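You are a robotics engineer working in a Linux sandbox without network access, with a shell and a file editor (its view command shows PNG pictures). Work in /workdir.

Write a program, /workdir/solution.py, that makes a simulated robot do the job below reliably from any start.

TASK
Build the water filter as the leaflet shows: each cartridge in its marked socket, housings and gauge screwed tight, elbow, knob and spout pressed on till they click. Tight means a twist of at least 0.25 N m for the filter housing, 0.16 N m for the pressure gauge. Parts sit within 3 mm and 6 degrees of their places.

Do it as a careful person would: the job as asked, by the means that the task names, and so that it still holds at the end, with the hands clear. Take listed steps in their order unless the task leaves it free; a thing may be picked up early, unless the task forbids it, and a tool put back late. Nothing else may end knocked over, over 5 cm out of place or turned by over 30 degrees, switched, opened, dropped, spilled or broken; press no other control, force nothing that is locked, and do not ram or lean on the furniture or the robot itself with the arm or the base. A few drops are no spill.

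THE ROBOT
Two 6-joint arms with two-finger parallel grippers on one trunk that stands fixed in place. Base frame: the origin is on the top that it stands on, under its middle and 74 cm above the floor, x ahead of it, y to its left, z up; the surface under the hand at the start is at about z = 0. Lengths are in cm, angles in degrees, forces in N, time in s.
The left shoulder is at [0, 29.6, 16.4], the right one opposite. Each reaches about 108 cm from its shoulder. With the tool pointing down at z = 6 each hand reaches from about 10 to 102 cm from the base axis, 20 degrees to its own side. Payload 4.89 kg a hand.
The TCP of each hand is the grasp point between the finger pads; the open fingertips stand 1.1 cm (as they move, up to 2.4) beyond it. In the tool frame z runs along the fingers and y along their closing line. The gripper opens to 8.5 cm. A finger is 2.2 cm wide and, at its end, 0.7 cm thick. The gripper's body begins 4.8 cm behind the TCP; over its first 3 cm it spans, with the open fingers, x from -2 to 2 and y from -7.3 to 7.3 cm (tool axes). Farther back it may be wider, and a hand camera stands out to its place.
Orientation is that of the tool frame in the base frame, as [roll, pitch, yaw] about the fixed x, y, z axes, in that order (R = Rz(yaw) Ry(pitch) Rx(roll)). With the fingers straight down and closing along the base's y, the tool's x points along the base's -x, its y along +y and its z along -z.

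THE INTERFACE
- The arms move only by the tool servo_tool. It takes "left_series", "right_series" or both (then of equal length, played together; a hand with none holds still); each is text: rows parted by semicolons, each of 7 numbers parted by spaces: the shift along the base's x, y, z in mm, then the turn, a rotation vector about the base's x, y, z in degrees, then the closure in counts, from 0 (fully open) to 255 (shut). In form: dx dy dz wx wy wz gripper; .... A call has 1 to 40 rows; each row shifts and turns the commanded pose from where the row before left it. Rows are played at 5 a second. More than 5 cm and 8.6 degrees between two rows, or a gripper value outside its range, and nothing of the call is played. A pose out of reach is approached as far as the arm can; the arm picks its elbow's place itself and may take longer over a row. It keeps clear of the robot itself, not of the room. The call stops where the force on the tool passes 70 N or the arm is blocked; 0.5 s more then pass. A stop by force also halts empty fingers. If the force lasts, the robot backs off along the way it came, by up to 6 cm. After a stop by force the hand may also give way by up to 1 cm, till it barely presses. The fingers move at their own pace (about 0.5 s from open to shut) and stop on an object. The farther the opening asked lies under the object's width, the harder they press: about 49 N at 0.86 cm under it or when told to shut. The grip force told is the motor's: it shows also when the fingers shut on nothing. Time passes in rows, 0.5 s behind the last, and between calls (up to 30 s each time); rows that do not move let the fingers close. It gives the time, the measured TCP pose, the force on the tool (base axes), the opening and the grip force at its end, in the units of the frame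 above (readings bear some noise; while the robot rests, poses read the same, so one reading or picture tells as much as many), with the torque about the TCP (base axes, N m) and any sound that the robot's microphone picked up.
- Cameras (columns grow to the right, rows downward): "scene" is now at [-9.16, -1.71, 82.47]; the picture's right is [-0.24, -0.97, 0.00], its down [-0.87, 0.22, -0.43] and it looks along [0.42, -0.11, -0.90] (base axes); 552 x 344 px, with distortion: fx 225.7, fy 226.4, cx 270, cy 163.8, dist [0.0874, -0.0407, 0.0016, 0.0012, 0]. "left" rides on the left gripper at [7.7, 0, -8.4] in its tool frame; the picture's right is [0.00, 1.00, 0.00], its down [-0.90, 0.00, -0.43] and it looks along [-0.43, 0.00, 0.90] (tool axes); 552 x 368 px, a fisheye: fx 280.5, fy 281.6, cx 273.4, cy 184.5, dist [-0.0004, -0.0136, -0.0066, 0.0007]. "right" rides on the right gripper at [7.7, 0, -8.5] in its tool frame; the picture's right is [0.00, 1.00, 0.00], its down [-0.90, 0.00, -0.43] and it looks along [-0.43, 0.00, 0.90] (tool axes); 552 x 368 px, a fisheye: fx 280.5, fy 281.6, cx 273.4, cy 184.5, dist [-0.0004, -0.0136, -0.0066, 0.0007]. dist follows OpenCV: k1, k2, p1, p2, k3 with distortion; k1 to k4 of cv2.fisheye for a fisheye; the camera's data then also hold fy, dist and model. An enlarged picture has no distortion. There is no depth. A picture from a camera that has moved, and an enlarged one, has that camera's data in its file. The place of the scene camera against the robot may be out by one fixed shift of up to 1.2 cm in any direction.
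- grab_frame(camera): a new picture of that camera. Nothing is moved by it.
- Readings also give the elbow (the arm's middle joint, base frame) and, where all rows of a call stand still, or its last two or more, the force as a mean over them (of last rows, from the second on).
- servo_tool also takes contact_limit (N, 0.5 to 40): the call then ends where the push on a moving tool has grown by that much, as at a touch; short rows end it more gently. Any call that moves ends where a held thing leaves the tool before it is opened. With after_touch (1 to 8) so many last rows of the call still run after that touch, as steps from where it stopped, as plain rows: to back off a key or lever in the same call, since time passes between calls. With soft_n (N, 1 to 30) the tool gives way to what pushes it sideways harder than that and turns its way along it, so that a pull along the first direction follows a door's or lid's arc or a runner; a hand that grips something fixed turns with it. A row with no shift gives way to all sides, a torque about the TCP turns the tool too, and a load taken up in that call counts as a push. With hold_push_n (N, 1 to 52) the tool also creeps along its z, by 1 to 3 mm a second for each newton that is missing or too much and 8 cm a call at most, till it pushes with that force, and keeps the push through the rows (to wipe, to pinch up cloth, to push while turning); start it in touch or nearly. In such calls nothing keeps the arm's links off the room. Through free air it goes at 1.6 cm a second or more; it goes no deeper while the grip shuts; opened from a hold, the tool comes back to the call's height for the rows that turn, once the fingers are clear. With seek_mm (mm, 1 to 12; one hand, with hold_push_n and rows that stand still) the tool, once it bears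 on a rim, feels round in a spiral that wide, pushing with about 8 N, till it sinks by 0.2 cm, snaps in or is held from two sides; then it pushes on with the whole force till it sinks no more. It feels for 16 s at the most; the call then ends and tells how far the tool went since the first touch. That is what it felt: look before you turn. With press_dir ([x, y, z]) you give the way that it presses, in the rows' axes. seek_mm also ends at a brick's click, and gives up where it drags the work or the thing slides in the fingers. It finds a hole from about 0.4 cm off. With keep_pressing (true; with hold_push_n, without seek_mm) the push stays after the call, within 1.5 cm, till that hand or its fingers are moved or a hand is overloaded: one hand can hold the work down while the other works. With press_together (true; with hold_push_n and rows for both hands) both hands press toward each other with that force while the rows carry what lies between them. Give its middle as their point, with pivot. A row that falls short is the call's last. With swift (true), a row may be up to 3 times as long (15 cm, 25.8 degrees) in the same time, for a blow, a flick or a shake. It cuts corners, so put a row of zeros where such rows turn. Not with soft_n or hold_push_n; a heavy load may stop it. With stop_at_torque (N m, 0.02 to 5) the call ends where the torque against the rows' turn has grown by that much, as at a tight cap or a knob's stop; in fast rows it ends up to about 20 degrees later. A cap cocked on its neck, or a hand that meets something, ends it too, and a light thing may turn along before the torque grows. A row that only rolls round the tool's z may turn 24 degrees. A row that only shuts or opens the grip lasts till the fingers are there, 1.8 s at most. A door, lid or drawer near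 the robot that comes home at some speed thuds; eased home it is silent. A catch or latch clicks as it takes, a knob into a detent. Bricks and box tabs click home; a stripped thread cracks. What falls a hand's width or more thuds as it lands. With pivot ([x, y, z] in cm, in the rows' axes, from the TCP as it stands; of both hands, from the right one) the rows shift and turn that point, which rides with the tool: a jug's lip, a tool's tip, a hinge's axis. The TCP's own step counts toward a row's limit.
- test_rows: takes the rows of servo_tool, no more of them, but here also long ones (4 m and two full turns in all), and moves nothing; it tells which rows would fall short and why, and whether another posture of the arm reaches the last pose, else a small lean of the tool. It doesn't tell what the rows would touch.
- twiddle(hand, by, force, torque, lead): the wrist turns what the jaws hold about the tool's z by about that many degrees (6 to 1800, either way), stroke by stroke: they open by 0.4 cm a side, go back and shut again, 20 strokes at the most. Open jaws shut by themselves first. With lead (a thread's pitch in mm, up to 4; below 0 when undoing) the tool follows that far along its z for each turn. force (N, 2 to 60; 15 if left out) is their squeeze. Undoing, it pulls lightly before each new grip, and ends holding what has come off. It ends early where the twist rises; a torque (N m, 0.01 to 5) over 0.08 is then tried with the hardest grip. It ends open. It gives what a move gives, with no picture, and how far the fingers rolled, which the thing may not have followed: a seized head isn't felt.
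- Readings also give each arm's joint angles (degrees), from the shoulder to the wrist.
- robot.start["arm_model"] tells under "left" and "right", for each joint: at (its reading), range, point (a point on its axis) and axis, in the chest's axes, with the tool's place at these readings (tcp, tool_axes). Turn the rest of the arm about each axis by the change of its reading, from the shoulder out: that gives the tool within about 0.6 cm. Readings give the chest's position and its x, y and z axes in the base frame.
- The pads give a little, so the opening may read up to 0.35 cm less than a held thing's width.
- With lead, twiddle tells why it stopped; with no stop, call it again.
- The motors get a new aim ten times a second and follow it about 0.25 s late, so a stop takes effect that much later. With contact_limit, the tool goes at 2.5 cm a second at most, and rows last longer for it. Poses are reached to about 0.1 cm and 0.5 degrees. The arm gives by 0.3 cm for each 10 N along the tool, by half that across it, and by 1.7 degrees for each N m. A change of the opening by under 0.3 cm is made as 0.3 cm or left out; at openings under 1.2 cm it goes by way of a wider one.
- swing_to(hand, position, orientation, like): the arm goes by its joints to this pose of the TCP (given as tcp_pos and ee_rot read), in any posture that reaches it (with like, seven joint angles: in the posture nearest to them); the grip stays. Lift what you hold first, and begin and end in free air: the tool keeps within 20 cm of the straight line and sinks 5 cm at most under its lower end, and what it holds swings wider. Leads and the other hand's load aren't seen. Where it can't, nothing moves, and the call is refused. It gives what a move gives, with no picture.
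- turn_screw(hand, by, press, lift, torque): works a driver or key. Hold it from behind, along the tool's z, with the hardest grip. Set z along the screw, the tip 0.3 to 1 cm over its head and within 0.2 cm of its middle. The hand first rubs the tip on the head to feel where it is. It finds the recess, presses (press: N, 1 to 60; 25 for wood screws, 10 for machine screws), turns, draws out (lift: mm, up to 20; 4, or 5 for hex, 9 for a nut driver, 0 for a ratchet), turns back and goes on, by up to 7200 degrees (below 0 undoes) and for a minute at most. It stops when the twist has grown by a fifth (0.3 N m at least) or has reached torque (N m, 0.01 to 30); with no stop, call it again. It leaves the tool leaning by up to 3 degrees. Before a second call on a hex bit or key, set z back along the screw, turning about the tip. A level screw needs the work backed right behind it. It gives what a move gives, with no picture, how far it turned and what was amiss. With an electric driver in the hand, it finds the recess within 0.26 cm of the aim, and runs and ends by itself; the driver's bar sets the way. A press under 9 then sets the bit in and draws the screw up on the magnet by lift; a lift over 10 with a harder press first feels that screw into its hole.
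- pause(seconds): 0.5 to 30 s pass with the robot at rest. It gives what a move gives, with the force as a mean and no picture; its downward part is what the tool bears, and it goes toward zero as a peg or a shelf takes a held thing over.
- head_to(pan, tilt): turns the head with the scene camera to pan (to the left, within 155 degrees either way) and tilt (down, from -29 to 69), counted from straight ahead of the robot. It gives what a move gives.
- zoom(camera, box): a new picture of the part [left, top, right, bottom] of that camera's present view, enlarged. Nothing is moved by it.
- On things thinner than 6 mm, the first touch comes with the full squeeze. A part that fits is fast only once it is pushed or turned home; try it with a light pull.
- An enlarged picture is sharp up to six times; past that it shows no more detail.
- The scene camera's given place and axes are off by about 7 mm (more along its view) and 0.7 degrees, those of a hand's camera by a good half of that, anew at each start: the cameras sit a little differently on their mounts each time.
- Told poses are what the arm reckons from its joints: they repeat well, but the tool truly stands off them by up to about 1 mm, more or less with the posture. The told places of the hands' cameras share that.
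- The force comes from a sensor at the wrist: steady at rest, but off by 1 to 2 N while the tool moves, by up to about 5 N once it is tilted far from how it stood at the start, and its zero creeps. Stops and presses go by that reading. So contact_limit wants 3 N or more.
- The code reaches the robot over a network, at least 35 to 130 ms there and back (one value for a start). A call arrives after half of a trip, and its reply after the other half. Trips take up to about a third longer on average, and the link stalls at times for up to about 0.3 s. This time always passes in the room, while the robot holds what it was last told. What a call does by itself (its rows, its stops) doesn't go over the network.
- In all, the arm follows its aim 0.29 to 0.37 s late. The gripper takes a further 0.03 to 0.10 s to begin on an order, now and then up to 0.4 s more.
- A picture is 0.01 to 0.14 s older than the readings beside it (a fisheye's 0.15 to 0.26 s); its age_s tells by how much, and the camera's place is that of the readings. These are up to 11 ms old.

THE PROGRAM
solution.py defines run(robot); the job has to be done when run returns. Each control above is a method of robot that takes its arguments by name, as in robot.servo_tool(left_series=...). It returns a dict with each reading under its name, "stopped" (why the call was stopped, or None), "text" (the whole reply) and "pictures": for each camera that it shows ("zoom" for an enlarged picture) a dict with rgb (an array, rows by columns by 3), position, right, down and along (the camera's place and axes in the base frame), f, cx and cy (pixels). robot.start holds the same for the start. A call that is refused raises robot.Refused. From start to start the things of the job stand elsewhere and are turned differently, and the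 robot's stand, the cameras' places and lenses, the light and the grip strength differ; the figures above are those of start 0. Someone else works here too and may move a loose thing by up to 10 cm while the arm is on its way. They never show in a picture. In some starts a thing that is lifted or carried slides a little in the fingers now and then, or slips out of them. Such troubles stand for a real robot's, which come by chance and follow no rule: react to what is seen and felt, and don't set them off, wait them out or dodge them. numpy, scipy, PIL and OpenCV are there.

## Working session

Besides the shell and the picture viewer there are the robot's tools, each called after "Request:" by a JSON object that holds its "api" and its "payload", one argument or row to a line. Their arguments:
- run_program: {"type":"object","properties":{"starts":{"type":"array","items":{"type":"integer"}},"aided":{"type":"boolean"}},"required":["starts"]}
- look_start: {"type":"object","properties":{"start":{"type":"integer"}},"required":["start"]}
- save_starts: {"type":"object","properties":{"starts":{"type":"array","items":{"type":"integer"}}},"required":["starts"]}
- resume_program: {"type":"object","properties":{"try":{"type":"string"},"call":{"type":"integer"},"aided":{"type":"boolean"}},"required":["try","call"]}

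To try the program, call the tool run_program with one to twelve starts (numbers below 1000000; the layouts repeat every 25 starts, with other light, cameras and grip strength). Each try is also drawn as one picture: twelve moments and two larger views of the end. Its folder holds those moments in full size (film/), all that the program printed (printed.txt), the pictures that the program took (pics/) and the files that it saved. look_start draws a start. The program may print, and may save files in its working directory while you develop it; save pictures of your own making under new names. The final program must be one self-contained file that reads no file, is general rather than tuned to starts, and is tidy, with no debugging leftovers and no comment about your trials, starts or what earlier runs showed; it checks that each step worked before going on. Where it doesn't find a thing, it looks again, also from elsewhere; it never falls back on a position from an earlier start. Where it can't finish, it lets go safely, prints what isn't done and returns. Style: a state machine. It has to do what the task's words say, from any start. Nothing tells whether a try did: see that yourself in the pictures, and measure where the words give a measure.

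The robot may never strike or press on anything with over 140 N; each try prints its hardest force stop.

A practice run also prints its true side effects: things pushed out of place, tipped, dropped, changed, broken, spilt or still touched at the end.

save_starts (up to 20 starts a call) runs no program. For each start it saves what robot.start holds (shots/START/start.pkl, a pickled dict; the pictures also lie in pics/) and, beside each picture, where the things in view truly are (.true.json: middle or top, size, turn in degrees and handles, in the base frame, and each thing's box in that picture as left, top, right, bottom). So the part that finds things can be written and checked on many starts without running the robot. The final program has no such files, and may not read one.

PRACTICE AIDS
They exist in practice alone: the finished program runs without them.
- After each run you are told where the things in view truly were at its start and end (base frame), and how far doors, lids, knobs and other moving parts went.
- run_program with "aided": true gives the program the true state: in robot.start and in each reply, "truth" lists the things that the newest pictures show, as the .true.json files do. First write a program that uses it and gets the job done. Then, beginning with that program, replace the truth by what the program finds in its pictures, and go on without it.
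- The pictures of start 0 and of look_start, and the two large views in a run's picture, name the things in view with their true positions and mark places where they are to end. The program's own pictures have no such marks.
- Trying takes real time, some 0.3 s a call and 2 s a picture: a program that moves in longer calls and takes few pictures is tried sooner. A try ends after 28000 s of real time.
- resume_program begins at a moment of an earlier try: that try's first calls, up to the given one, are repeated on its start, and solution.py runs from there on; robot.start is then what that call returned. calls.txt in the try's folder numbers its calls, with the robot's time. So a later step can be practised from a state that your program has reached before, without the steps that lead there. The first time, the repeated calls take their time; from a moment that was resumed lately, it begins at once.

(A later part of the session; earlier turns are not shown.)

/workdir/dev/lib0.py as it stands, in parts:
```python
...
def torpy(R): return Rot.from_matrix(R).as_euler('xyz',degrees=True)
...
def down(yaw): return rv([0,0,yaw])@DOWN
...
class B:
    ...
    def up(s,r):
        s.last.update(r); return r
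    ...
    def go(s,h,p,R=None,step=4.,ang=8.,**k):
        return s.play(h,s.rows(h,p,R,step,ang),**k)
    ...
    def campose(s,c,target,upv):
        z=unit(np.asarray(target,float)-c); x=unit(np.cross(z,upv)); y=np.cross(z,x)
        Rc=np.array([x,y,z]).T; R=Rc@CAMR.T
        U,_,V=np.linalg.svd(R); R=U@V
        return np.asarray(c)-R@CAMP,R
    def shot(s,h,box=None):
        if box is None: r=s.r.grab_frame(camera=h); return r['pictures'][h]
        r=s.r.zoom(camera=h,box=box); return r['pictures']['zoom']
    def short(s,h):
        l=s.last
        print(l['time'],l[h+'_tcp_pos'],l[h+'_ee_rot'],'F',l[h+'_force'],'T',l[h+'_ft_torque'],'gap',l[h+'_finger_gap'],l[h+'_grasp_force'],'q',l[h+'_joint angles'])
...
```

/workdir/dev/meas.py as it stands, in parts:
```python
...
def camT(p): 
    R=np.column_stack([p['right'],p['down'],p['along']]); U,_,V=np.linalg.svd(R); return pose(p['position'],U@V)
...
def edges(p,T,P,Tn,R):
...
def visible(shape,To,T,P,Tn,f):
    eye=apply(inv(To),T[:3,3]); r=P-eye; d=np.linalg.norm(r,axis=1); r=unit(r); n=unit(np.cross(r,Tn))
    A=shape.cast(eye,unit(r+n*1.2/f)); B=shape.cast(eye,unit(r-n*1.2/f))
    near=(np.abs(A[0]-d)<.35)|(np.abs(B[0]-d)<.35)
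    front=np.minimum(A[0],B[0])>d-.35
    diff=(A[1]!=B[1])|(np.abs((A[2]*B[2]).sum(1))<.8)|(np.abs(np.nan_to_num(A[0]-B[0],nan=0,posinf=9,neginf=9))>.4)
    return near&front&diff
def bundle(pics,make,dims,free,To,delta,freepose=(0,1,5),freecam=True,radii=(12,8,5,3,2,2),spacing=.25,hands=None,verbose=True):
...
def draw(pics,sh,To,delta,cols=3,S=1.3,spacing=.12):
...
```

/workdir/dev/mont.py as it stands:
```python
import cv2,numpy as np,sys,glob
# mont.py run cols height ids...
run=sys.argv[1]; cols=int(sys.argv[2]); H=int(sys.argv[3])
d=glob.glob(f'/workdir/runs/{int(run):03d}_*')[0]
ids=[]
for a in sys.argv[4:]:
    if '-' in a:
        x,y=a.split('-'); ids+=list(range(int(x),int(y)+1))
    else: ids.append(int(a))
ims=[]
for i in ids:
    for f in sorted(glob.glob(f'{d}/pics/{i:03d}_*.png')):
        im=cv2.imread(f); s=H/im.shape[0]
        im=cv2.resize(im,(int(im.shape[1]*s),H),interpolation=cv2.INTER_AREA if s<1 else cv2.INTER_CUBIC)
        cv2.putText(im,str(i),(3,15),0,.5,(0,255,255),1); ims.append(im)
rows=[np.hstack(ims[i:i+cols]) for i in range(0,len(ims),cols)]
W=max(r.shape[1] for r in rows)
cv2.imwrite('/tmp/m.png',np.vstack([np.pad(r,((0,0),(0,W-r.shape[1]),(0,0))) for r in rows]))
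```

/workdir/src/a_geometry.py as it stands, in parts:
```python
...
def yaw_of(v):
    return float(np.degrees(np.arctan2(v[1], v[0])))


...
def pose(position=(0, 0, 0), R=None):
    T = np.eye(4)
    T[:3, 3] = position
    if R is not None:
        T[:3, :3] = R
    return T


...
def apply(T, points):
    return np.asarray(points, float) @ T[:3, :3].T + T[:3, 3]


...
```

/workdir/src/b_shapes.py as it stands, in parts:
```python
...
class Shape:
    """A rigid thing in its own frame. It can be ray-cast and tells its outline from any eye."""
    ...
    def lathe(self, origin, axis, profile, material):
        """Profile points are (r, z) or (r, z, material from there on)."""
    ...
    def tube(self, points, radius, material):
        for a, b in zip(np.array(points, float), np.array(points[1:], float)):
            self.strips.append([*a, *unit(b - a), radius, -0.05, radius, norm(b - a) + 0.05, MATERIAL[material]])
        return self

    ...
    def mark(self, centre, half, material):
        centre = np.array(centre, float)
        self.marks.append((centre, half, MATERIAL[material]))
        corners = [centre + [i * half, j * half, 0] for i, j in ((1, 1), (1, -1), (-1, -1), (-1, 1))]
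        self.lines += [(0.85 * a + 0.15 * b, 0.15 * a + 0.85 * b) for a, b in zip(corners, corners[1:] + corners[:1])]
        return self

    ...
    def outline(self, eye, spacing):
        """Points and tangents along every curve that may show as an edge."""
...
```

Request:
{"api": "run_program", "payload": {
  "starts": [9],
  "aided": true
}}

```text
start 9: the program ran to its end; ended at 213 s after 155 calls; force stops 0; side effects: none; picture: runs/009_start9/film.png
truly, at the start (base frame, cm): filter base middle [28.0, -6.0, 2.7], turned -160.0 degrees; rubber gasket middle [17.9, 32.2, 1.8], turned -71.0 degrees; sediment cartridge middle [33.3, 44.3, 5.0], turned -23.0 degrees; rubber gasket middle [20.6, 24.1, 1.8], turned -71.0 degrees; carbon cartridge middle [34.8, 22.4, 5.0], turned -93.0 degrees; rubber gasket middle [23.4, 16.1, 1.8], turned -71.0 degrees; mineral cartridge middle [33.8, 12.3, 5.0], turned -156.0 degrees; mesh strainer middle [18.1, -49.5, 1.3], turned 85.0 degrees; filter housing middle [39.4, -26.9, 2.9], turned 89.0 degrees; filter housing middle [56.1, -33.2, 2.9], turned 171.0 degrees; filter housing middle [55.8, -47.6, 2.9], turned -92.0 degrees; inlet elbow middle [40.8, -42.7, 0.9], turned -55.0 degrees; pressure gauge middle [32.0, -22.9, 1.5], turned 11.0 degrees; tap knob middle [48.6, -46.4, 1.4], turned -62.0 degrees; swan-neck spout middle [38.2, -37.6, 0.7], turned 91.0 degrees; water filter leaflet middle [64.7, 4.5, 13.3], turned -71.0 degrees
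truly, at the end (base frame, cm): filter base middle [28.0, -6.0, 2.7], turned -160.0 degrees; sediment cartridge middle [33.3, 44.3, 5.0], turned -23.0 degrees; rubber gasket middle [20.6, 24.1, 1.8], turned -71.0 degrees; carbon cartridge middle [34.8, 22.4, 5.0], turned -93.0 degrees; rubber gasket middle [23.4, 16.1, 1.8], turned -71.0 degrees; mineral cartridge middle [33.8, 12.3, 5.0], turned -156.0 degrees; mesh strainer middle [18.1, -49.5, 1.3], turned 85.0 degrees; filter housing middle [39.4, -26.9, 2.9], turned 89.0 degrees; filter housing middle [56.1, -33.2, 2.9], turned 171.0 degrees; filter housing middle [55.8, -47.6, 2.9], turned -92.0 degrees; inlet elbow middle [40.8, -42.7, 0.9], turned -55.0 degrees; pressure gauge middle [32.0, -22.9, 1.5], turned 11.0 degrees; tap knob middle [48.6, -46.4, 1.4], turned -62.0 degrees; swan-neck spout middle [38.2, -37.6, 0.7], turned 91.0 degrees; gasket rest middle [20.6, 24.1, 0.8], turned -71.0 degrees
.03, -0.01, 0.0] gap 8.52 0.2 q [-6.3, 20.3, 0.0, 84.7, 84.1, 89.9, -175.3]
160.3 [31.37, -5.99, 25.87] [179.9, -25.6, 179.9] F [-1.6, 0.4, 0.1] T [-0.03, -0.19, 0.03] gap 8.52 0.1 q [40.4, 14.1, 0.0, 85.4, 79.4, 73.9, 37.4]
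165.1 [30.76, -1.14, 15.64] [-179.7, 4.4, 120.3] F [0.3, -0.2, -0.1] T [0.0, 0.02, 0.01] gap 8.52 0.0 q [43.8, 2.9, 0.0, 117.4, 124.5, 88.5, -15.9]
169.5 [25.55, -6.44, 15.9] [-179.8, -0.3, 29.6] F [-0.1, 0.1, -0.3] T [-0.02, -0.01, 0.01] gap 8.52 0.0 q [53.3, 8.1, 0.0, 109.9, 117.8, 90.3, -97.1]
  >> ['left hand out of reach, approached as far as the arm can: row 11 (row 11: joint 6 at its end (1 is at the shoulder); short by 0.4 cm and 8.0 degrees)']
173.7 [26.4, -7.25, 19.34] [176.5, -6.4, -46.9] F [-0.2, -0.1, -0.5] T [-0.01, -0.02, 0.01] gap 8.52 0.0 q [51.6, 4.1, 0.0, 111.0, 121.7, 87.1, -175.3]
  >> ['left hand out of reach, approached as far as the arm can: row 1 (row 1: joint 6 at its end (1 is at the shoulder); short by 1.4 cm and 8.0 degrees)']
175.9 [26.3, -7.22, 19.34] [176.5, -6.3, -46.8] F [0.0, 0.0, -0.6] T [-0.02, 0.01, 0.01] gap 8.52 0.0 q [51.7, 4.0, 0.0, 111.0, 121.7, 87.1, -175.2]
  >> ["left hand out of reach, approached as far as the arm can: row 16 (row 16: the arm would meet the robot's body; short by 1.3 cm and 5.0 degrees)"]
181.2 [23.79, 23.28, 17.02] [174.4, 22.0, 68.2] F [0.8, 0.0, 0.5] T [0.02, 0.1, -0.03] gap 8.52 0.1 q [-12.8, -50.1, 0.0, 144.3, 86.1, 68.7, -125.0]
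184.0 [30.85, 22.41, 18.48] [179.9, 14.5, 40.1] F [-0.2, 0.0, 0.0] T [-0.01, -0.04, 0.0] gap 8.52 0.1 q [4.3, -23.1, 0.0, 130.6, 97.1, 79.8, -136.5]
189.6 [36.33, 12.3, 24.06] [-179.6, -23.6, 179.9] F [-1.1, 0.5, -0.3] T [-0.06, -0.1, 0.01] gap 8.52 0.1 q [20.8, 0.7, 0.0, 102.5, 81.0, 81.5, 19.1]
194.2 [33.78, 24.77, 19.8] [179.4, 24.3, 89.7] F [0.3, 0.3, 0.9] T [-0.01, 0.03, -0.01] gap 8.52 0.0 q [-13.3, -32.5, 0.0, 136.4, 98.5, 66.2, -104.6]
197.7 [41.35, 18.51, 21.72] [-179.7, 14.6, 40.3] F [-0.5, 0.1, -0.5] T [-0.04, -0.05, 0.0] gap 8.52 0.0 q [8.6, -6.3, 0.0, 113.8, 97.5, 79.2, -132.0]
203.3 [35.86, 44.28, 24.22] [-179.9, -23.7, 179.9] F [-0.9, 0.0, -0.1] T [0.02, -0.11, -0.01] gap 8.52 0.1 q [-23.1, -14.2, 0.0, 115.2, 79.0, 99.0, -21.4]
207.9 [33.29, 56.74, 19.79] [-179.8, 24.4, 90.0] F [1.2, 0.5, 1.1] T [-0.03, 0.13, -0.04] gap 8.52 0.2 q [-63.4, -16.9, 0.0, 123.9, 84.9, 79.5, -155.5]
211.3 [40.53, 50.73, 21.71] [-180.0, 14.7, 42.1] F [-0.4, 0.4, 0.1] T [-0.08, -0.05, 0.01] gap 8.52 0.1 q [-37.2, -11.6, 0.0, 116.9, 90.6, 88.8, -175.2]
```

```bash
cd /workdir; cat > dev/shapes0.py <<'E'
def base_shape(d):
    s=Shape(); h=d['h']; s.box([0,0,h/2],[d['L'],d['W'],h/2],'white')
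    s.mark([d['bx'],d['my'],h],d['mh'],'black'); s.mark([d['gx'],d['my'],h],d['mh'],'green')
    for x in (-8.4,0,8.4): s.lathe([x,2.8,0],EZ,[(2.34,h),(2.34,4.38),(2.26,4.5),(2.05,4.5),(2.05,3),(.5,3),(.5,4.1),(.4,4.2),(0,4.2)],'grey')
    s.lathe([-10.8,-4.4,0],EZ,[(1.1,h),(1.1,4.5),(.82,4.5),(.66,4.3),(.66,3,'hole'),(0,3)],'grey')
    s.lathe([-4.2,-4.4,0],EZ,[(.5,3.5),(.5,4.55),(.4,4.65),(0,4.65)],'brass')
    s.lathe([4.2,-4.4,0],EZ,[(1.3,h),(1.3,3.7),(1.1,3.9),(.4,3.9,'brass'),(.4,5),(0,5)],'chrome')
    s.lathe([10.8,-4.4,0],EZ,[(1.2,h),(1.2,3.7),(1,3.9),(.5,3.9),(.5,5.3),(0,5.3)],'chrome')
    return s
BD=dict(h=2.9,L=13.45,W=6.95,bx=-2.9,gx=5.5,my=-1.0,mh=.52)
E
cat > dev/mparts.py <<'E'
exec(open('/workdir/dev/meas.py').read()); exec(open('/workdir/dev/shapes0.py').read())
out,truth=pickle.load(open('runs/009_start9/cal.pkl','rb'))
base=[t for t in truth if 'base' in t['name']][0]
D={}
for h in ('right','left'):
    pics=[o['pic'] for o in out if o['tag']=='base' and o['h']==h]
    To=pose([*base['centre'][:2],0],rot([0,0,base['yaw']]))
    d,To,delta=bundle(pics,base_shape,BD,[],To,np.eye(4),radii=(25,18,12,8,5,3),verbose=False)
    d,To,delta=bundle(pics,base_shape,BD,list(BD),To,delta,radii=(4,2),spacing=.12)
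    print({k:round(float(v),2) for k,v in d.items()}); D[h]=delta
pickle.dump(D,open('/tmp/D.pkl','wb'))
ims=[]
for o in out:
    if o['tag'] in('elbow','gauge','knob','strainer','spout','housing'):
        ims.append(cv2.resize((255*(o['pic']['rgb'][::-1,::-1,::-1]/255.)**.7).astype(np.uint8),(280,280),interpolation=cv2.INTER_AREA))
cv2.imwrite('/tmp/m.png',np.hstack([np.vstack(ims[i:i+4]) for i in range(0,24,4)]))
E
python3 dev/mparts.py
```

```text
4 n 12321 med 0.57 delta [-0.03 -0.85  0.34] [0.05 0.52 0.01] pose [28.06 -5.99  0.  ] [  -0.     -0.   -160.35]
2 n 10904 med 0.39 delta [-0.02 -0.85  0.34] [0.06 0.51 0.03] pose [28.06 -5.99  0.  ] [  -0.     -0.   -160.36]
{'h': 2.89, 'L': 13.47, 'W': 6.98, 'bx': -2.89, 'gx': 5.6, 'my': -1.05, 'mh': 0.54}
4 n 8417 med 0.37 delta [ 0.1  -0.04 -0.34] [-0.16  0.19 -0.17] pose [27.99 -5.96  0.  ] [  -0.     -0.   -160.38]
2 n 7630 med 0.25 delta [ 0.08 -0.02 -0.34] [-0.12  0.22 -0.13] pose [27.99 -5.96  0.  ] [  -0.     -0.   -160.41]
{'h': 2.87, 'L': 13.47, 'W': 6.97, 'bx': -2.84, 'gx': 5.65, 'my': -0.98, 'mh': 0.51}
```

View /tmp/m.png

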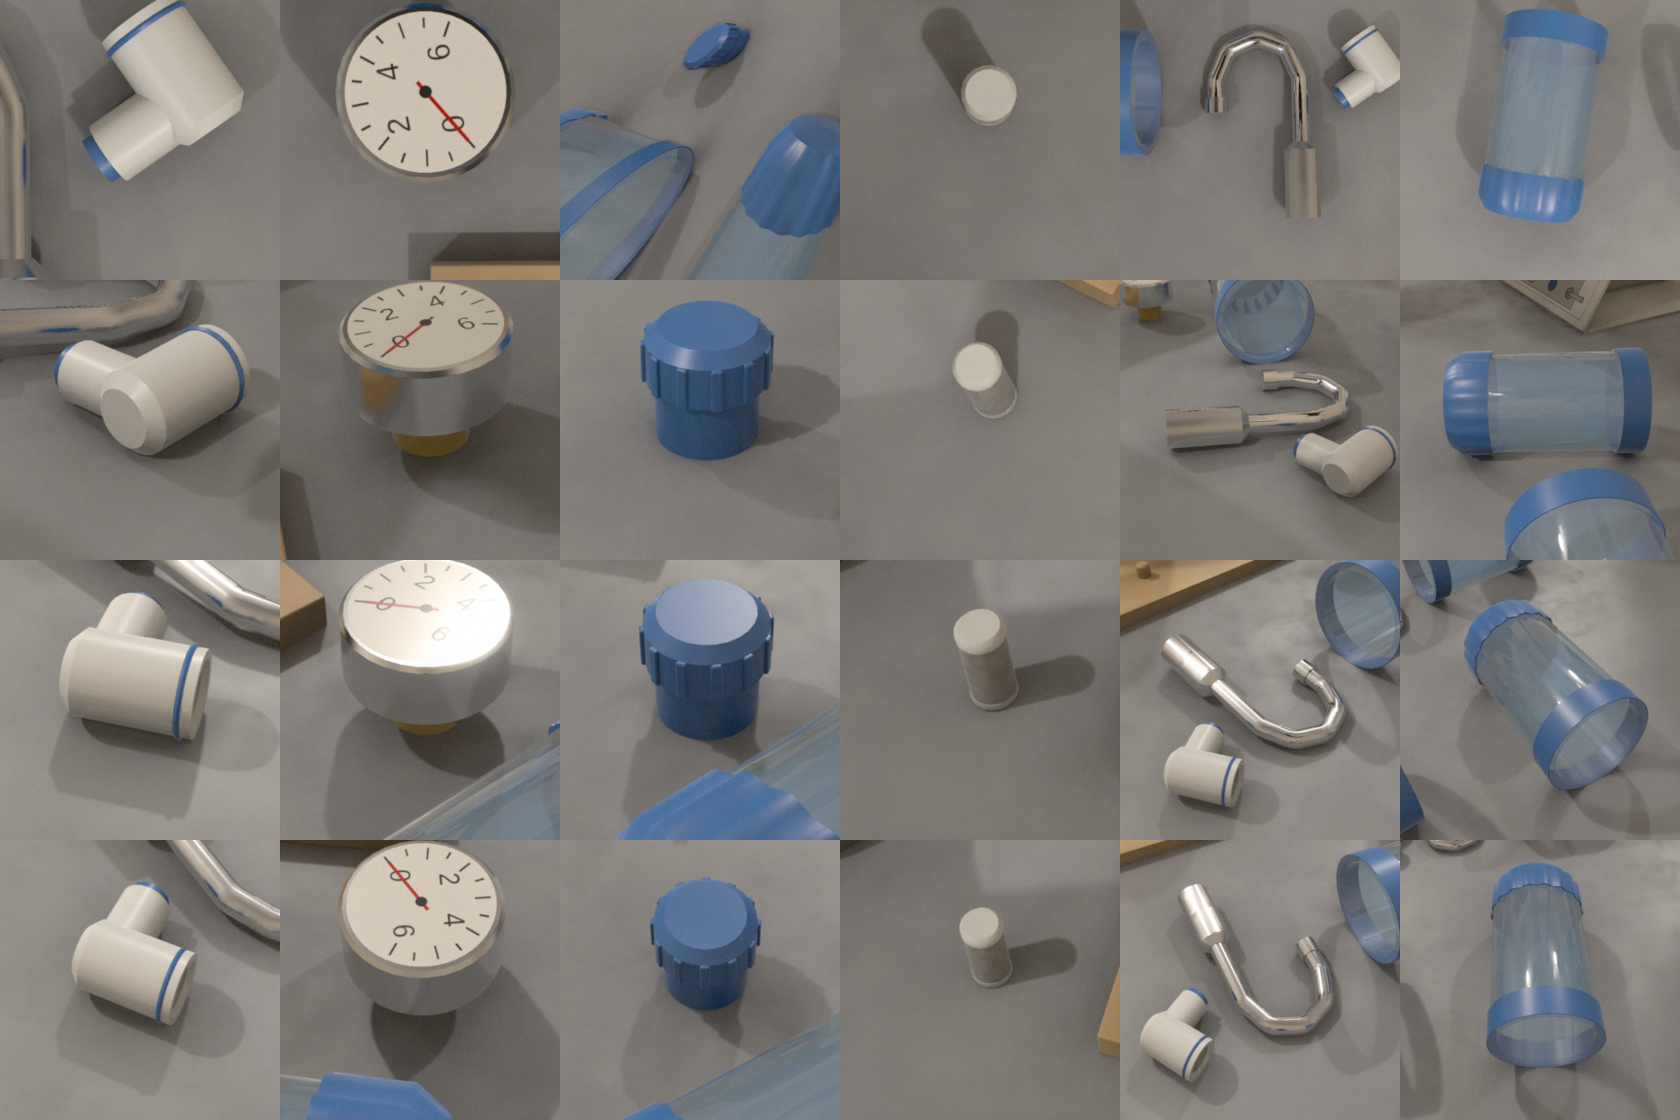

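```bash
cd /workdir; cat > dev/mparts2.py <<'E'
exec(open('/workdir/dev/meas.py').read())
out,truth=pickle.load(open('runs/009_start9/cal.pkl','rb')); D=pickle.load(open('/tmp/D.pkl','rb'))
def elbow(d):
    s=Shape().lathe([0,0,0],EZ,[(0,1.2),(d['b'],1.2),(d['b'],.15),(d['b2'],0),(d['r'],0),(d['r'],d['z1'],'blue'),(d['r']+.04,d['z1']),(d['r']+.04,d['z2']),(d['r'],d['z2'],'white'),(d['r'],d['z3']),(d['rt'],d['h']),(0,d['h'])],'white')
    return s.lathe([0,0,d['za']],EX,[(d['ra'],.5),(d['ra'],d['la']),(d['rc'],d['la'],'blue'),(d['rc'],d['lc']),(0,d['lc'])],'white')
def gauge(d): return Shape().lathe([0,0,0],EZ,[(0,0),(d['n'],0),(d['n'],d['z1']),(d['r'],d['z1'],'chrome'),(d['r'],d['z2']),(d['rd'],d['h'],'white'),(0,d['h'])],'brass')
def knob(d): return Shape().lathe([0,0,0],EZ,[(0,0),(d['n'],0),(d['n'],d['z1']),(d['r'],d['z1']),(d['r'],d['z2']),(d['rd'],d['h']),(0,d['h'])],'blue')
def strainer(d): return Shape().lathe([0,0,0],EZ,[(0,0),(d['r'],0),(d['r'],d['z1']),(d['n'],d['z1'],'grey'),(d['n'],d['z2'],'white'),(d['r'],d['z2']),(d['r'],d['h']-.1),(d['rd'],d['h']),(0,d['h'])],'white')
def spout(d):
    s=Shape().lathe([0,0,0],EZ,[(0,0),(d['r'],0),(d['r'],d['z1']),(d['t'],d['z2'])],'chrome')
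    pts=[(0,0,d['z2'])]+[(d['R']-d['R']*np.cos(a),0,d['zc']+d['R']*np.sin(a)) for a in np.radians(np.arange(0,181,30))]+[(2*d['R'],0,d['zn'])]
    s.tube(pts,d['t'],'chrome')
    return s.lathe([2*d['R'],0,0],EZ,[(0,d['ze']),(d['rn'],d['ze']),(d['rn'],d['zn']),(d['t'],d['zn'])],'chrome')
def housing(d): return Shape().lathe([0,0,0],EZ,[(d['ri'],d['z1']),(d['ri'],0),(d['r'],0),(d['r'],d['z1']),(d['rb'],d['z1'],'clear'),(d['rb'],d['z2'],'blue'),(d['rc'],d['z2']),(d['rc'],d['z3']),(d['rt'],d['h']),(0,d['h'])],'blue')
def rubber(d): return Shape().lathe([0,0,0],EZ,[(d['ri'],0),(d['r'],0),(d['r'],d['h']),(d['ri'],d['h']),(d['ri'],0)],'red')
def mineral(d): return Shape().lathe([0,0,0],EZ,[(0,0),(d['r'],0),(d['r'],d['z1']),(d['rb'],d['z1'],'green'),(d['rb'],d['z2'],'white'),(d['r'],d['z2']),(d['r'],d['h']-.1),(d['r']-.1,d['h']),(d['b2'],d['h']),(d['b'],d['h']-.15),(d['b'],8,'hole'),(0,8)],'white')
S=dict(elbow=(elbow,dict(b=.62,b2=.78,r=.96,z1=.3,z2=.42,z3=2.7,rt=.65,h=3.,za=2.,ra=.7,la=2.35,rc=.55,lc=2.6),['h']),
 gauge=(gauge,dict(n=.9,z1=1.,r=1.9,z2=2.85,rd=1.75,h=3.),[]),
 knob=(knob,dict(n=1.1,z1=1.3,r=1.33,z2=2.5,rd=1.05,h=2.8),[]),
 strainer=(strainer,dict(r=.6,n=.56,z1=.25,z2=2.3,rd=.5,h=2.6),[]),
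 spout=(spout,dict(r=.9,z1=3.,z2=3.3,t=.45,R=2.2,zc=7.2,zn=6.2,ze=5.6,rn=.55),[]),
 housing=(housing,dict(ri=2.5,z1=1.4,r=2.95,rb=2.7,z2=8.4,rc=2.9,z3=10.,rt=2.3,h=10.7),['h']),
 rubber=(rubber,dict(ri=2.45,r=2.95,h=.5),[]),
 mineral=(mineral,dict(r=1.8,rb=1.72,z1=.5,z2=9.5,h=10.,b=.56,b2=.72),[]))
rows=[]
for n in sys.argv[1:]:
    mk,d,fix=S[n]; O=[o for o in out if o['tag']==n]; pics=[o['pic'] for o in O]; delta=D[O[0]['h']]
    if n=='knob': pics=pics[1:]
    t=sorted([t for t in truth if n in t['name']],key=lambda t:-t['centre'][0])[0]
    c={'elbow':[.8,0,1.5],'spout':[2.05,0,4.95]}.get(n,[0,0,t['size'][2]/2]); best=None
    lying=t['tilt']>45
    Rs=[rot([0,0,t['yaw']+k])@rot([sg*t['tilt'],0,0]) for k in (0,90,180,270) for sg in (1,-1)] if lying else [np.eye(3)]
    for R in Rs:
        To=pose(np.array(t['centre'])-R@c,R); sh=mk(d); sc=0
        for p in pics:
            T=camT(p)@delta; eye=apply(inv(To),T[:3,3]); P,Tn=sh.outline(eye,.2)
            with np.errstate(all='ignore'): vis=visible(sh,To,T,P,Tn,p['f'])
            q,nn,ok=edges(p,T,apply(To,P),Tn@To[:3,:3].T,6); sc+=(ok&vis).sum()/vis.sum()
        if best is None or sc>best[0]: best=(sc,To,R)
    To=best[1]; print(n,t['yaw'],'z axis',To[:3,2].round(2),'x axis',To[:3,0].round(2),'yaw of x',yaw_of(To[:3,0]))
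    fp=(0,1,2,3,4,5) if lying else (0,1)
    if n=='rubber': fp=(0,1,2)
    d,To,_=bundle(pics,mk,d,[],To,delta,freepose=fp,freecam=False,radii=(14,9,6),spacing=.1,verbose=False)
    d,To,_=bundle(pics,mk,d,[k for k in d if k not in fix],To,delta,freepose=fp,freecam=False,radii=(9,6,4,3),spacing=.1,verbose=False)
    print({k:round(float(v),2) for k,v in d.items()},'centre',apply(To,c).round(2),t['centre'],'xz',To[2,0].round(3),To[2,2].round(3))
    draw(pics,mk(d),To,delta,cols=4,S=.75); rows.append(cv2.imread('/tmp/m.png'))
cv2.imwrite('/tmp/m.png',np.vstack(rows))
E
python3 dev/mparts2.py gauge knob strainer rubber mineral; python3 dev/mparts2.py elbow spout housing
```

```text
gauge 11.0 z axis [0. 0. 1.] x axis [1. 0. 0.] yaw of x 0.0
{'n': 0.87, 'z1': 0.92, 'r': 1.86, 'z2': 2.91, 'rd': 1.75, 'h': 3.05} centre [ 32.07 -22.9    1.5 ] [32.0, -22.9, 1.5] xz 0.0 1.0
knob -62.0 z axis [0. 0. 1.] x axis [1. 0. 0.] yaw of x 0.0
{'n': 1.18, 'z1': 1.53, 'r': 1.39, 'z2': 2.56, 'rd': 1.1, 'h': 2.86} centre [ 48.65 -46.49   1.4 ] [48.6, -46.4, 1.4] xz 0.0 1.0
strainer 85.0 z axis [0. 0. 1.] x axis [1. 0. 0.] yaw of x 0.0
{'r': 0.59, 'n': 0.59, 'z1': 0.34, 'z2': 2.31, 'rd': 0.51, 'h': 2.62} centre [ 18.11 -49.55   1.3 ] [18.1, -49.5, 1.3] xz 0.0 1.0
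rubber -71.0 z axis [0. 0. 1.] x axis [1. 0. 0.] yaw of x 0.0
{'ri': 2.55, 'r': 2.87, 'h': 0.54} centre [23.36 16.1   1.79] [23.4, 16.1, 1.8] xz 0.0 1.0
mineral -156.0 z axis [0. 0. 1.] x axis [1. 0. 0.] yaw of x 0.0
{'r': 1.8, 'rb': 1.8, 'z1': 0.82, 'z2': 9.39, 'h': 10.11, 'b': 0.64, 'b2': 0.79} centre [33.87 12.4   5.  ] [33.8, 12.3, 5.0] xz 0.0 1.0
elbow -55.0 z axis [-0.82 -0.57  0.  ] x axis [-0.57  0.82  0.  ] yaw of x 125.00000000000001
{'b': 0.45, 'b2': 1.0, 'r': 1.0, 'z1': 0.22, 'z2': 0.38, 'z3': 2.7, 'rt': 0.7, 'h': 3.0, 'za': 2.11, 'ra': 0.75, 'la': 2.3, 'rc': 0.52, 'lc': 2.62} centre [ 40.86 -42.79   0.95] [40.8, -42.7, 0.9] xz -0.113 0.003
spout 91.0 z axis [ 1.    0.02 -0.07] x axis [-0.02  1.    0.  ] yaw of x 91.0
{'r': 0.89, 'z1': 3.1, 'z2': 3.53, 't': 0.33, 'R': 2.25, 'zc': 7.14, 'zn': 6.1, 'ze': 5.57, 'rn': 0.46} centre [ 38.18 -37.6    0.66] [38.2, -37.6, 0.7] xz -0.052 -0.076
housing 171.0 z axis [-0.99  0.16  0.  ] x axis [0.16 0.99 0.  ] yaw of x 80.99999999999999
{'ri': 2.93, 'z1': 1.41, 'r': 2.93, 'rb': 2.91, 'z2': 8.2, 'rc': 2.86, 'z3': 9.95, 'rt': 1.71, 'h': 10.7} centre [ 56.22 -33.21   3.  ] [56.1, -33.2, 2.9] xz -0.175 -0.009
```

View /tmp/m.png

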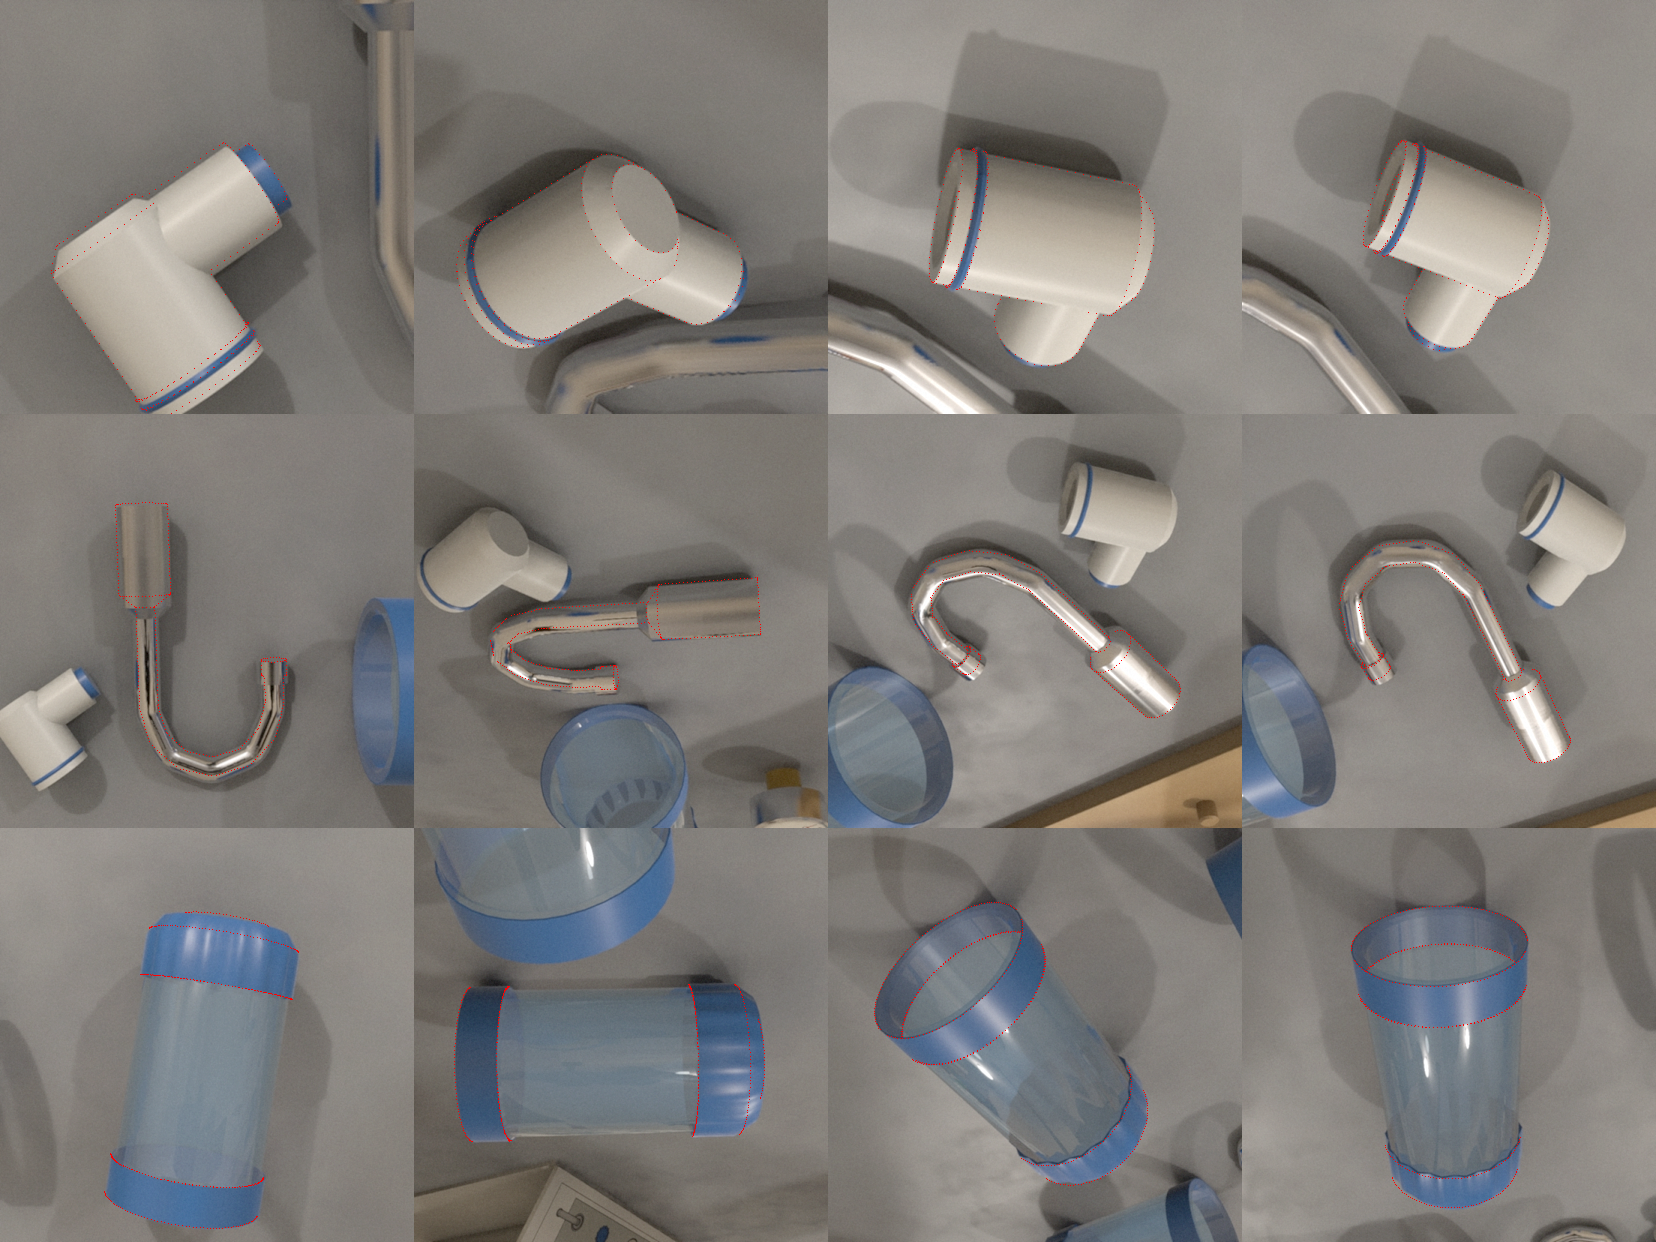

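```bash
cd /workdir
cat > dev/e4.py <<'E'
def run(robot):
    b=B(robot); out=[]
    b.go('left',[35,65,35],down(0))
    h='right'
    for c,t in (([38,-10,42],[0,0,20]),([38,-10,50],[-8,0,60])):
        p,R=b.campose(np.array(c,float),t,[0,0,-1])
        try:
            r=robot.swing_to(hand=h,position=list(p),orientation=list(torpy(R))); b.up(r); b.short(h)
            out.append(b.shot(h))
        except robot.Refused as e: print('REF',e)
    for c,t in (([20,-25,42],[0,0,20]),([15,-30,48],[-8,0,55])):
        p,R=b.campose(np.array(c,float),t,[0,0,-1])
        try:
            r=robot.swing_to(hand=h,position=list(p),orientation=list(torpy(R))); b.up(r); b.short(h)
            out.append(b.shot(h))
        except robot.Refused as e: print('REF',e)
    r=robot.swing_to(hand=h,position=[40,-30,30],orientation=[180,0,180]); b.up(r); b.short(h)
    for rows in ('-350 50 -200 0 0 0 0','0 0 0 0 0 200 0','-100 0 0 0 0 0 0;-100 0 0 0 0 0 0;-100 0 0 0 0 0 0;-100 0 0 0 0 0 0','100 0 0 0 0 0 0','-400 300 0 0 0 0 0','0 900 0 0 0 0 0'):
        r=robot.test_rows(right_series=rows); print({k:v for k,v in r.items()})
    pickle.dump(out,open('cal.pkl','wb'))
E
cat dev/lib0.py dev/e4.py > solution.py
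```

```text
(no output)
```

Request:
{"api": "run_program", "payload": {
  "starts": [14]
}}

```text
start 14: the program ran to its end; ended at 16 s after 15 calls; force stops 0; side effects: none; picture: runs/010_start14/film.png
truly, at the start (base frame, cm): filter base middle [29.9, -17.3, 2.7], turned -90.0 degrees; rubber gasket middle [13.3, 20.6, 1.8], turned -81.0 degrees; sediment cartridge middle [25.4, 17.7, 5.0], turned 106.0 degrees; rubber gasket middle [14.6, 12.2, 1.8], turned -81.0 degrees; carbon cartridge middle [38.4, 15.6, 5.0], turned -47.0 degrees; rubber gasket middle [15.9, 3.9, 1.8], turned -81.0 degrees; mineral cartridge middle [25.7, 2.4, 5.0], turned 127.0 degrees; mesh strainer middle [28.1, -39.7, 1.3], turned -83.0 degrees; filter housing middle [36.0, -52.1, 2.9], turned -1.0 degrees; filter housing middle [43.3, -30.5, 2.9], turned -82.0 degrees; filter housing middle [27.8, -67.4, 2.9], turned 9.0 degrees; inlet elbow middle [15.8, -26.9, 0.9], turned 72.0 degrees; pressure gauge middle [2.6, -63.4, 1.5], turned -167.0 degrees; tap knob middle [-3.8, -27.6, 1.4], turned 149.0 degrees; swan-neck spout middle [46.1, -43.0, 0.7], turned 105.0 degrees; water filter leaflet middle [60.0, -8.7, 13.3], turned -86.0 degrees
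truly, at the end (base frame, cm): filter base middle [29.9, -17.3, 2.7], turned -90.0 degrees; rubber gasket middle [13.3, 20.6, 1.8], turned -81.0 degrees; sediment cartridge middle [25.4, 17.7, 5.0], turned 106.0 degrees; rubber gasket middle [14.6, 12.2, 1.8], turned -81.0 degrees; carbon cartridge middle [38.4, 15.6, 5.0], turned -47.0 degrees; rubber gasket middle [15.9, 3.9, 1.8], turned -81.0 degrees; mineral cartridge middle [25.7, 2.4, 5.0], turned 127.0 degrees; mesh strainer middle [28.1, -39.7, 1.3], turned -83.0 degrees; filter housing middle [36.0, -52.1, 2.9], turned -1.0 degrees; filter housing middle [43.3, -30.5, 2.9], turned -82.0 degrees; filter housing middle [27.8, -67.4, 2.9], turned 9.0 degrees; inlet elbow middle [15.8, -26.9, 0.9], turned 72.0 degrees; pressure gauge middle [2.6, -63.4, 1.5], turned -167.0 degrees; tap knob middle [-3.8, -27.6, 1.4], turned 149.0 degrees; swan-neck spout middle [46.1, -43.0, 0.7], turned 105.0 degrees; water filter leaflet middle [60.0, -8.7, 13.3], turned -86.0 degrees
15.4 [40.04, -29.99, 29.99] [-179.8, 0.0, -179.8] F [-0.2, 0.4, 0.2] T [-0.06, -0.01, 0.0] gap 8.52 0.0 q [-2.2, -21.6, 0.0, 114.1, 92.6, 90.2, -2.4]
{'stopped': None, 'text': "right hand would fall short: row 1 (row 1: the arm would meet the robot's body; short by 11.8 cm and 0.0 degrees; no clear posture reaches the last pose from here; it does with the tool turned by [-15.0, 0.0, 0.0] degrees about the base axes)", 'right hand would fall short': "row 1 (row 1: the arm would meet the robot's body; short by 11.8 cm and 0.0 degrees; no clear posture reaches the last pose from here; it does with the tool turned by [-15.0, 0.0, 0.0] degrees about the base axes)", 'pictures': {}}
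{'stopped': None, 'text': 'right hand would fall short: row 1 (row 1: joint 6 at its end (1 is at the shoulder); short by 0.2 cm and 27.0 degrees; another posture of the arm reaches the last pose)', 'right hand would fall short': 'row 1 (row 1: joint 6 at its end (1 is at the shoulder); short by 0.2 cm and 27.0 degrees; another posture of the arm reaches the last pose)', 'pictures': {}}
{'stopped': None, 'text': "right hand would fall short: row 3, 4 (row 3: the arm can't take that pose from this posture; short by 1.8 cm and 0.0 degrees; another posture of the arm reaches the last pose)", 'right hand would fall short': "row 3, 4 (row 3: the arm can't take that pose from this posture; short by 1.8 cm and 0.0 degrees; another posture of the arm reaches the last pose)", 'pictures': {}}
{'stopped': None, 'text': 'every row is in reach', 'every row is in reach': '', 'pictures': {}}
{'stopped': None, 'text': "right hand would fall short: row 1 (row 1: the arm would meet the robot's body; short by 4.6 cm and 0.0 degrees; no clear posture reaches the last pose from here; it does with the tool turned by [-30.0, 0.0, 0.0] degrees about the base axes)", 'right hand would fall short': "row 1 (row 1: the arm would meet the robot's body; short by 4.6 cm and 0.0 degrees; no clear posture reaches the last pose from here; it does with the tool turned by [-30.0, 0.0, 0.0] degrees about the base axes)", 'pictures': {}}
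{'stopped': None, 'text': 'right hand would fall short: row 1 (row 1: joint 3 at its end (1 is at the shoulder); short by 25.6 cm and 0.0 degrees; no clear posture reaches the last pose from here)', 'right hand would fall short': 'row 1 (row 1: joint 3 at its end (1 is at the shoulder); short by 25.6 cm and 0.0 degrees; no clear posture reaches the last pose from here)', 'pictures': {}}
```

```bash
cd /workdir; head -5 runs/010_start14/printed.txt | cut -c1-250; python3 dev/mont.py 10 2 500 1-20
```

```text
7.3 [27.21, -7.14, 39.54] [-179.9, 35.1, -14.6] F [-1.2, -1.3, 2.1] T [0.12, -0.26, -0.14] gap 8.52 0.1 q [25.4, -3.9, 0.0, 86.1, 54.0, 68.2, -145.5]
9.5 [28.18, -7.87, 55.55] [-179.9, 76.5, -12.1] F [-0.7, -2.0, 4.8] T [-0.07, -0.6, -0.31] gap 8.52 0.1 q [18.4, 17.4, 0.0, 51.9, -5.1, 60.3, -172.2]
11.8 [13.13, -16.47, 38.5] [179.9, 29.9, -51.4] F [-1.7, 0.4, 1.1] T [-0.06, -0.21, -0.03] gap 8.52 0.0 q [9.7, -42.6, 0.0, 110.9, 52.6, 64.1, -122.5]
REF it found no way there; nothing moved
15.4 [40.04, -29.99, 29.99] [-179.8, 0.0, -179.8] F [-0.2, 0.4, 0.2] T [-0.06, -0.01, 0.0] gap 8.52 0.0 q [-2.2, -21.6, 0.0, 114.1, 92.6, 90.2, -2.4]
```

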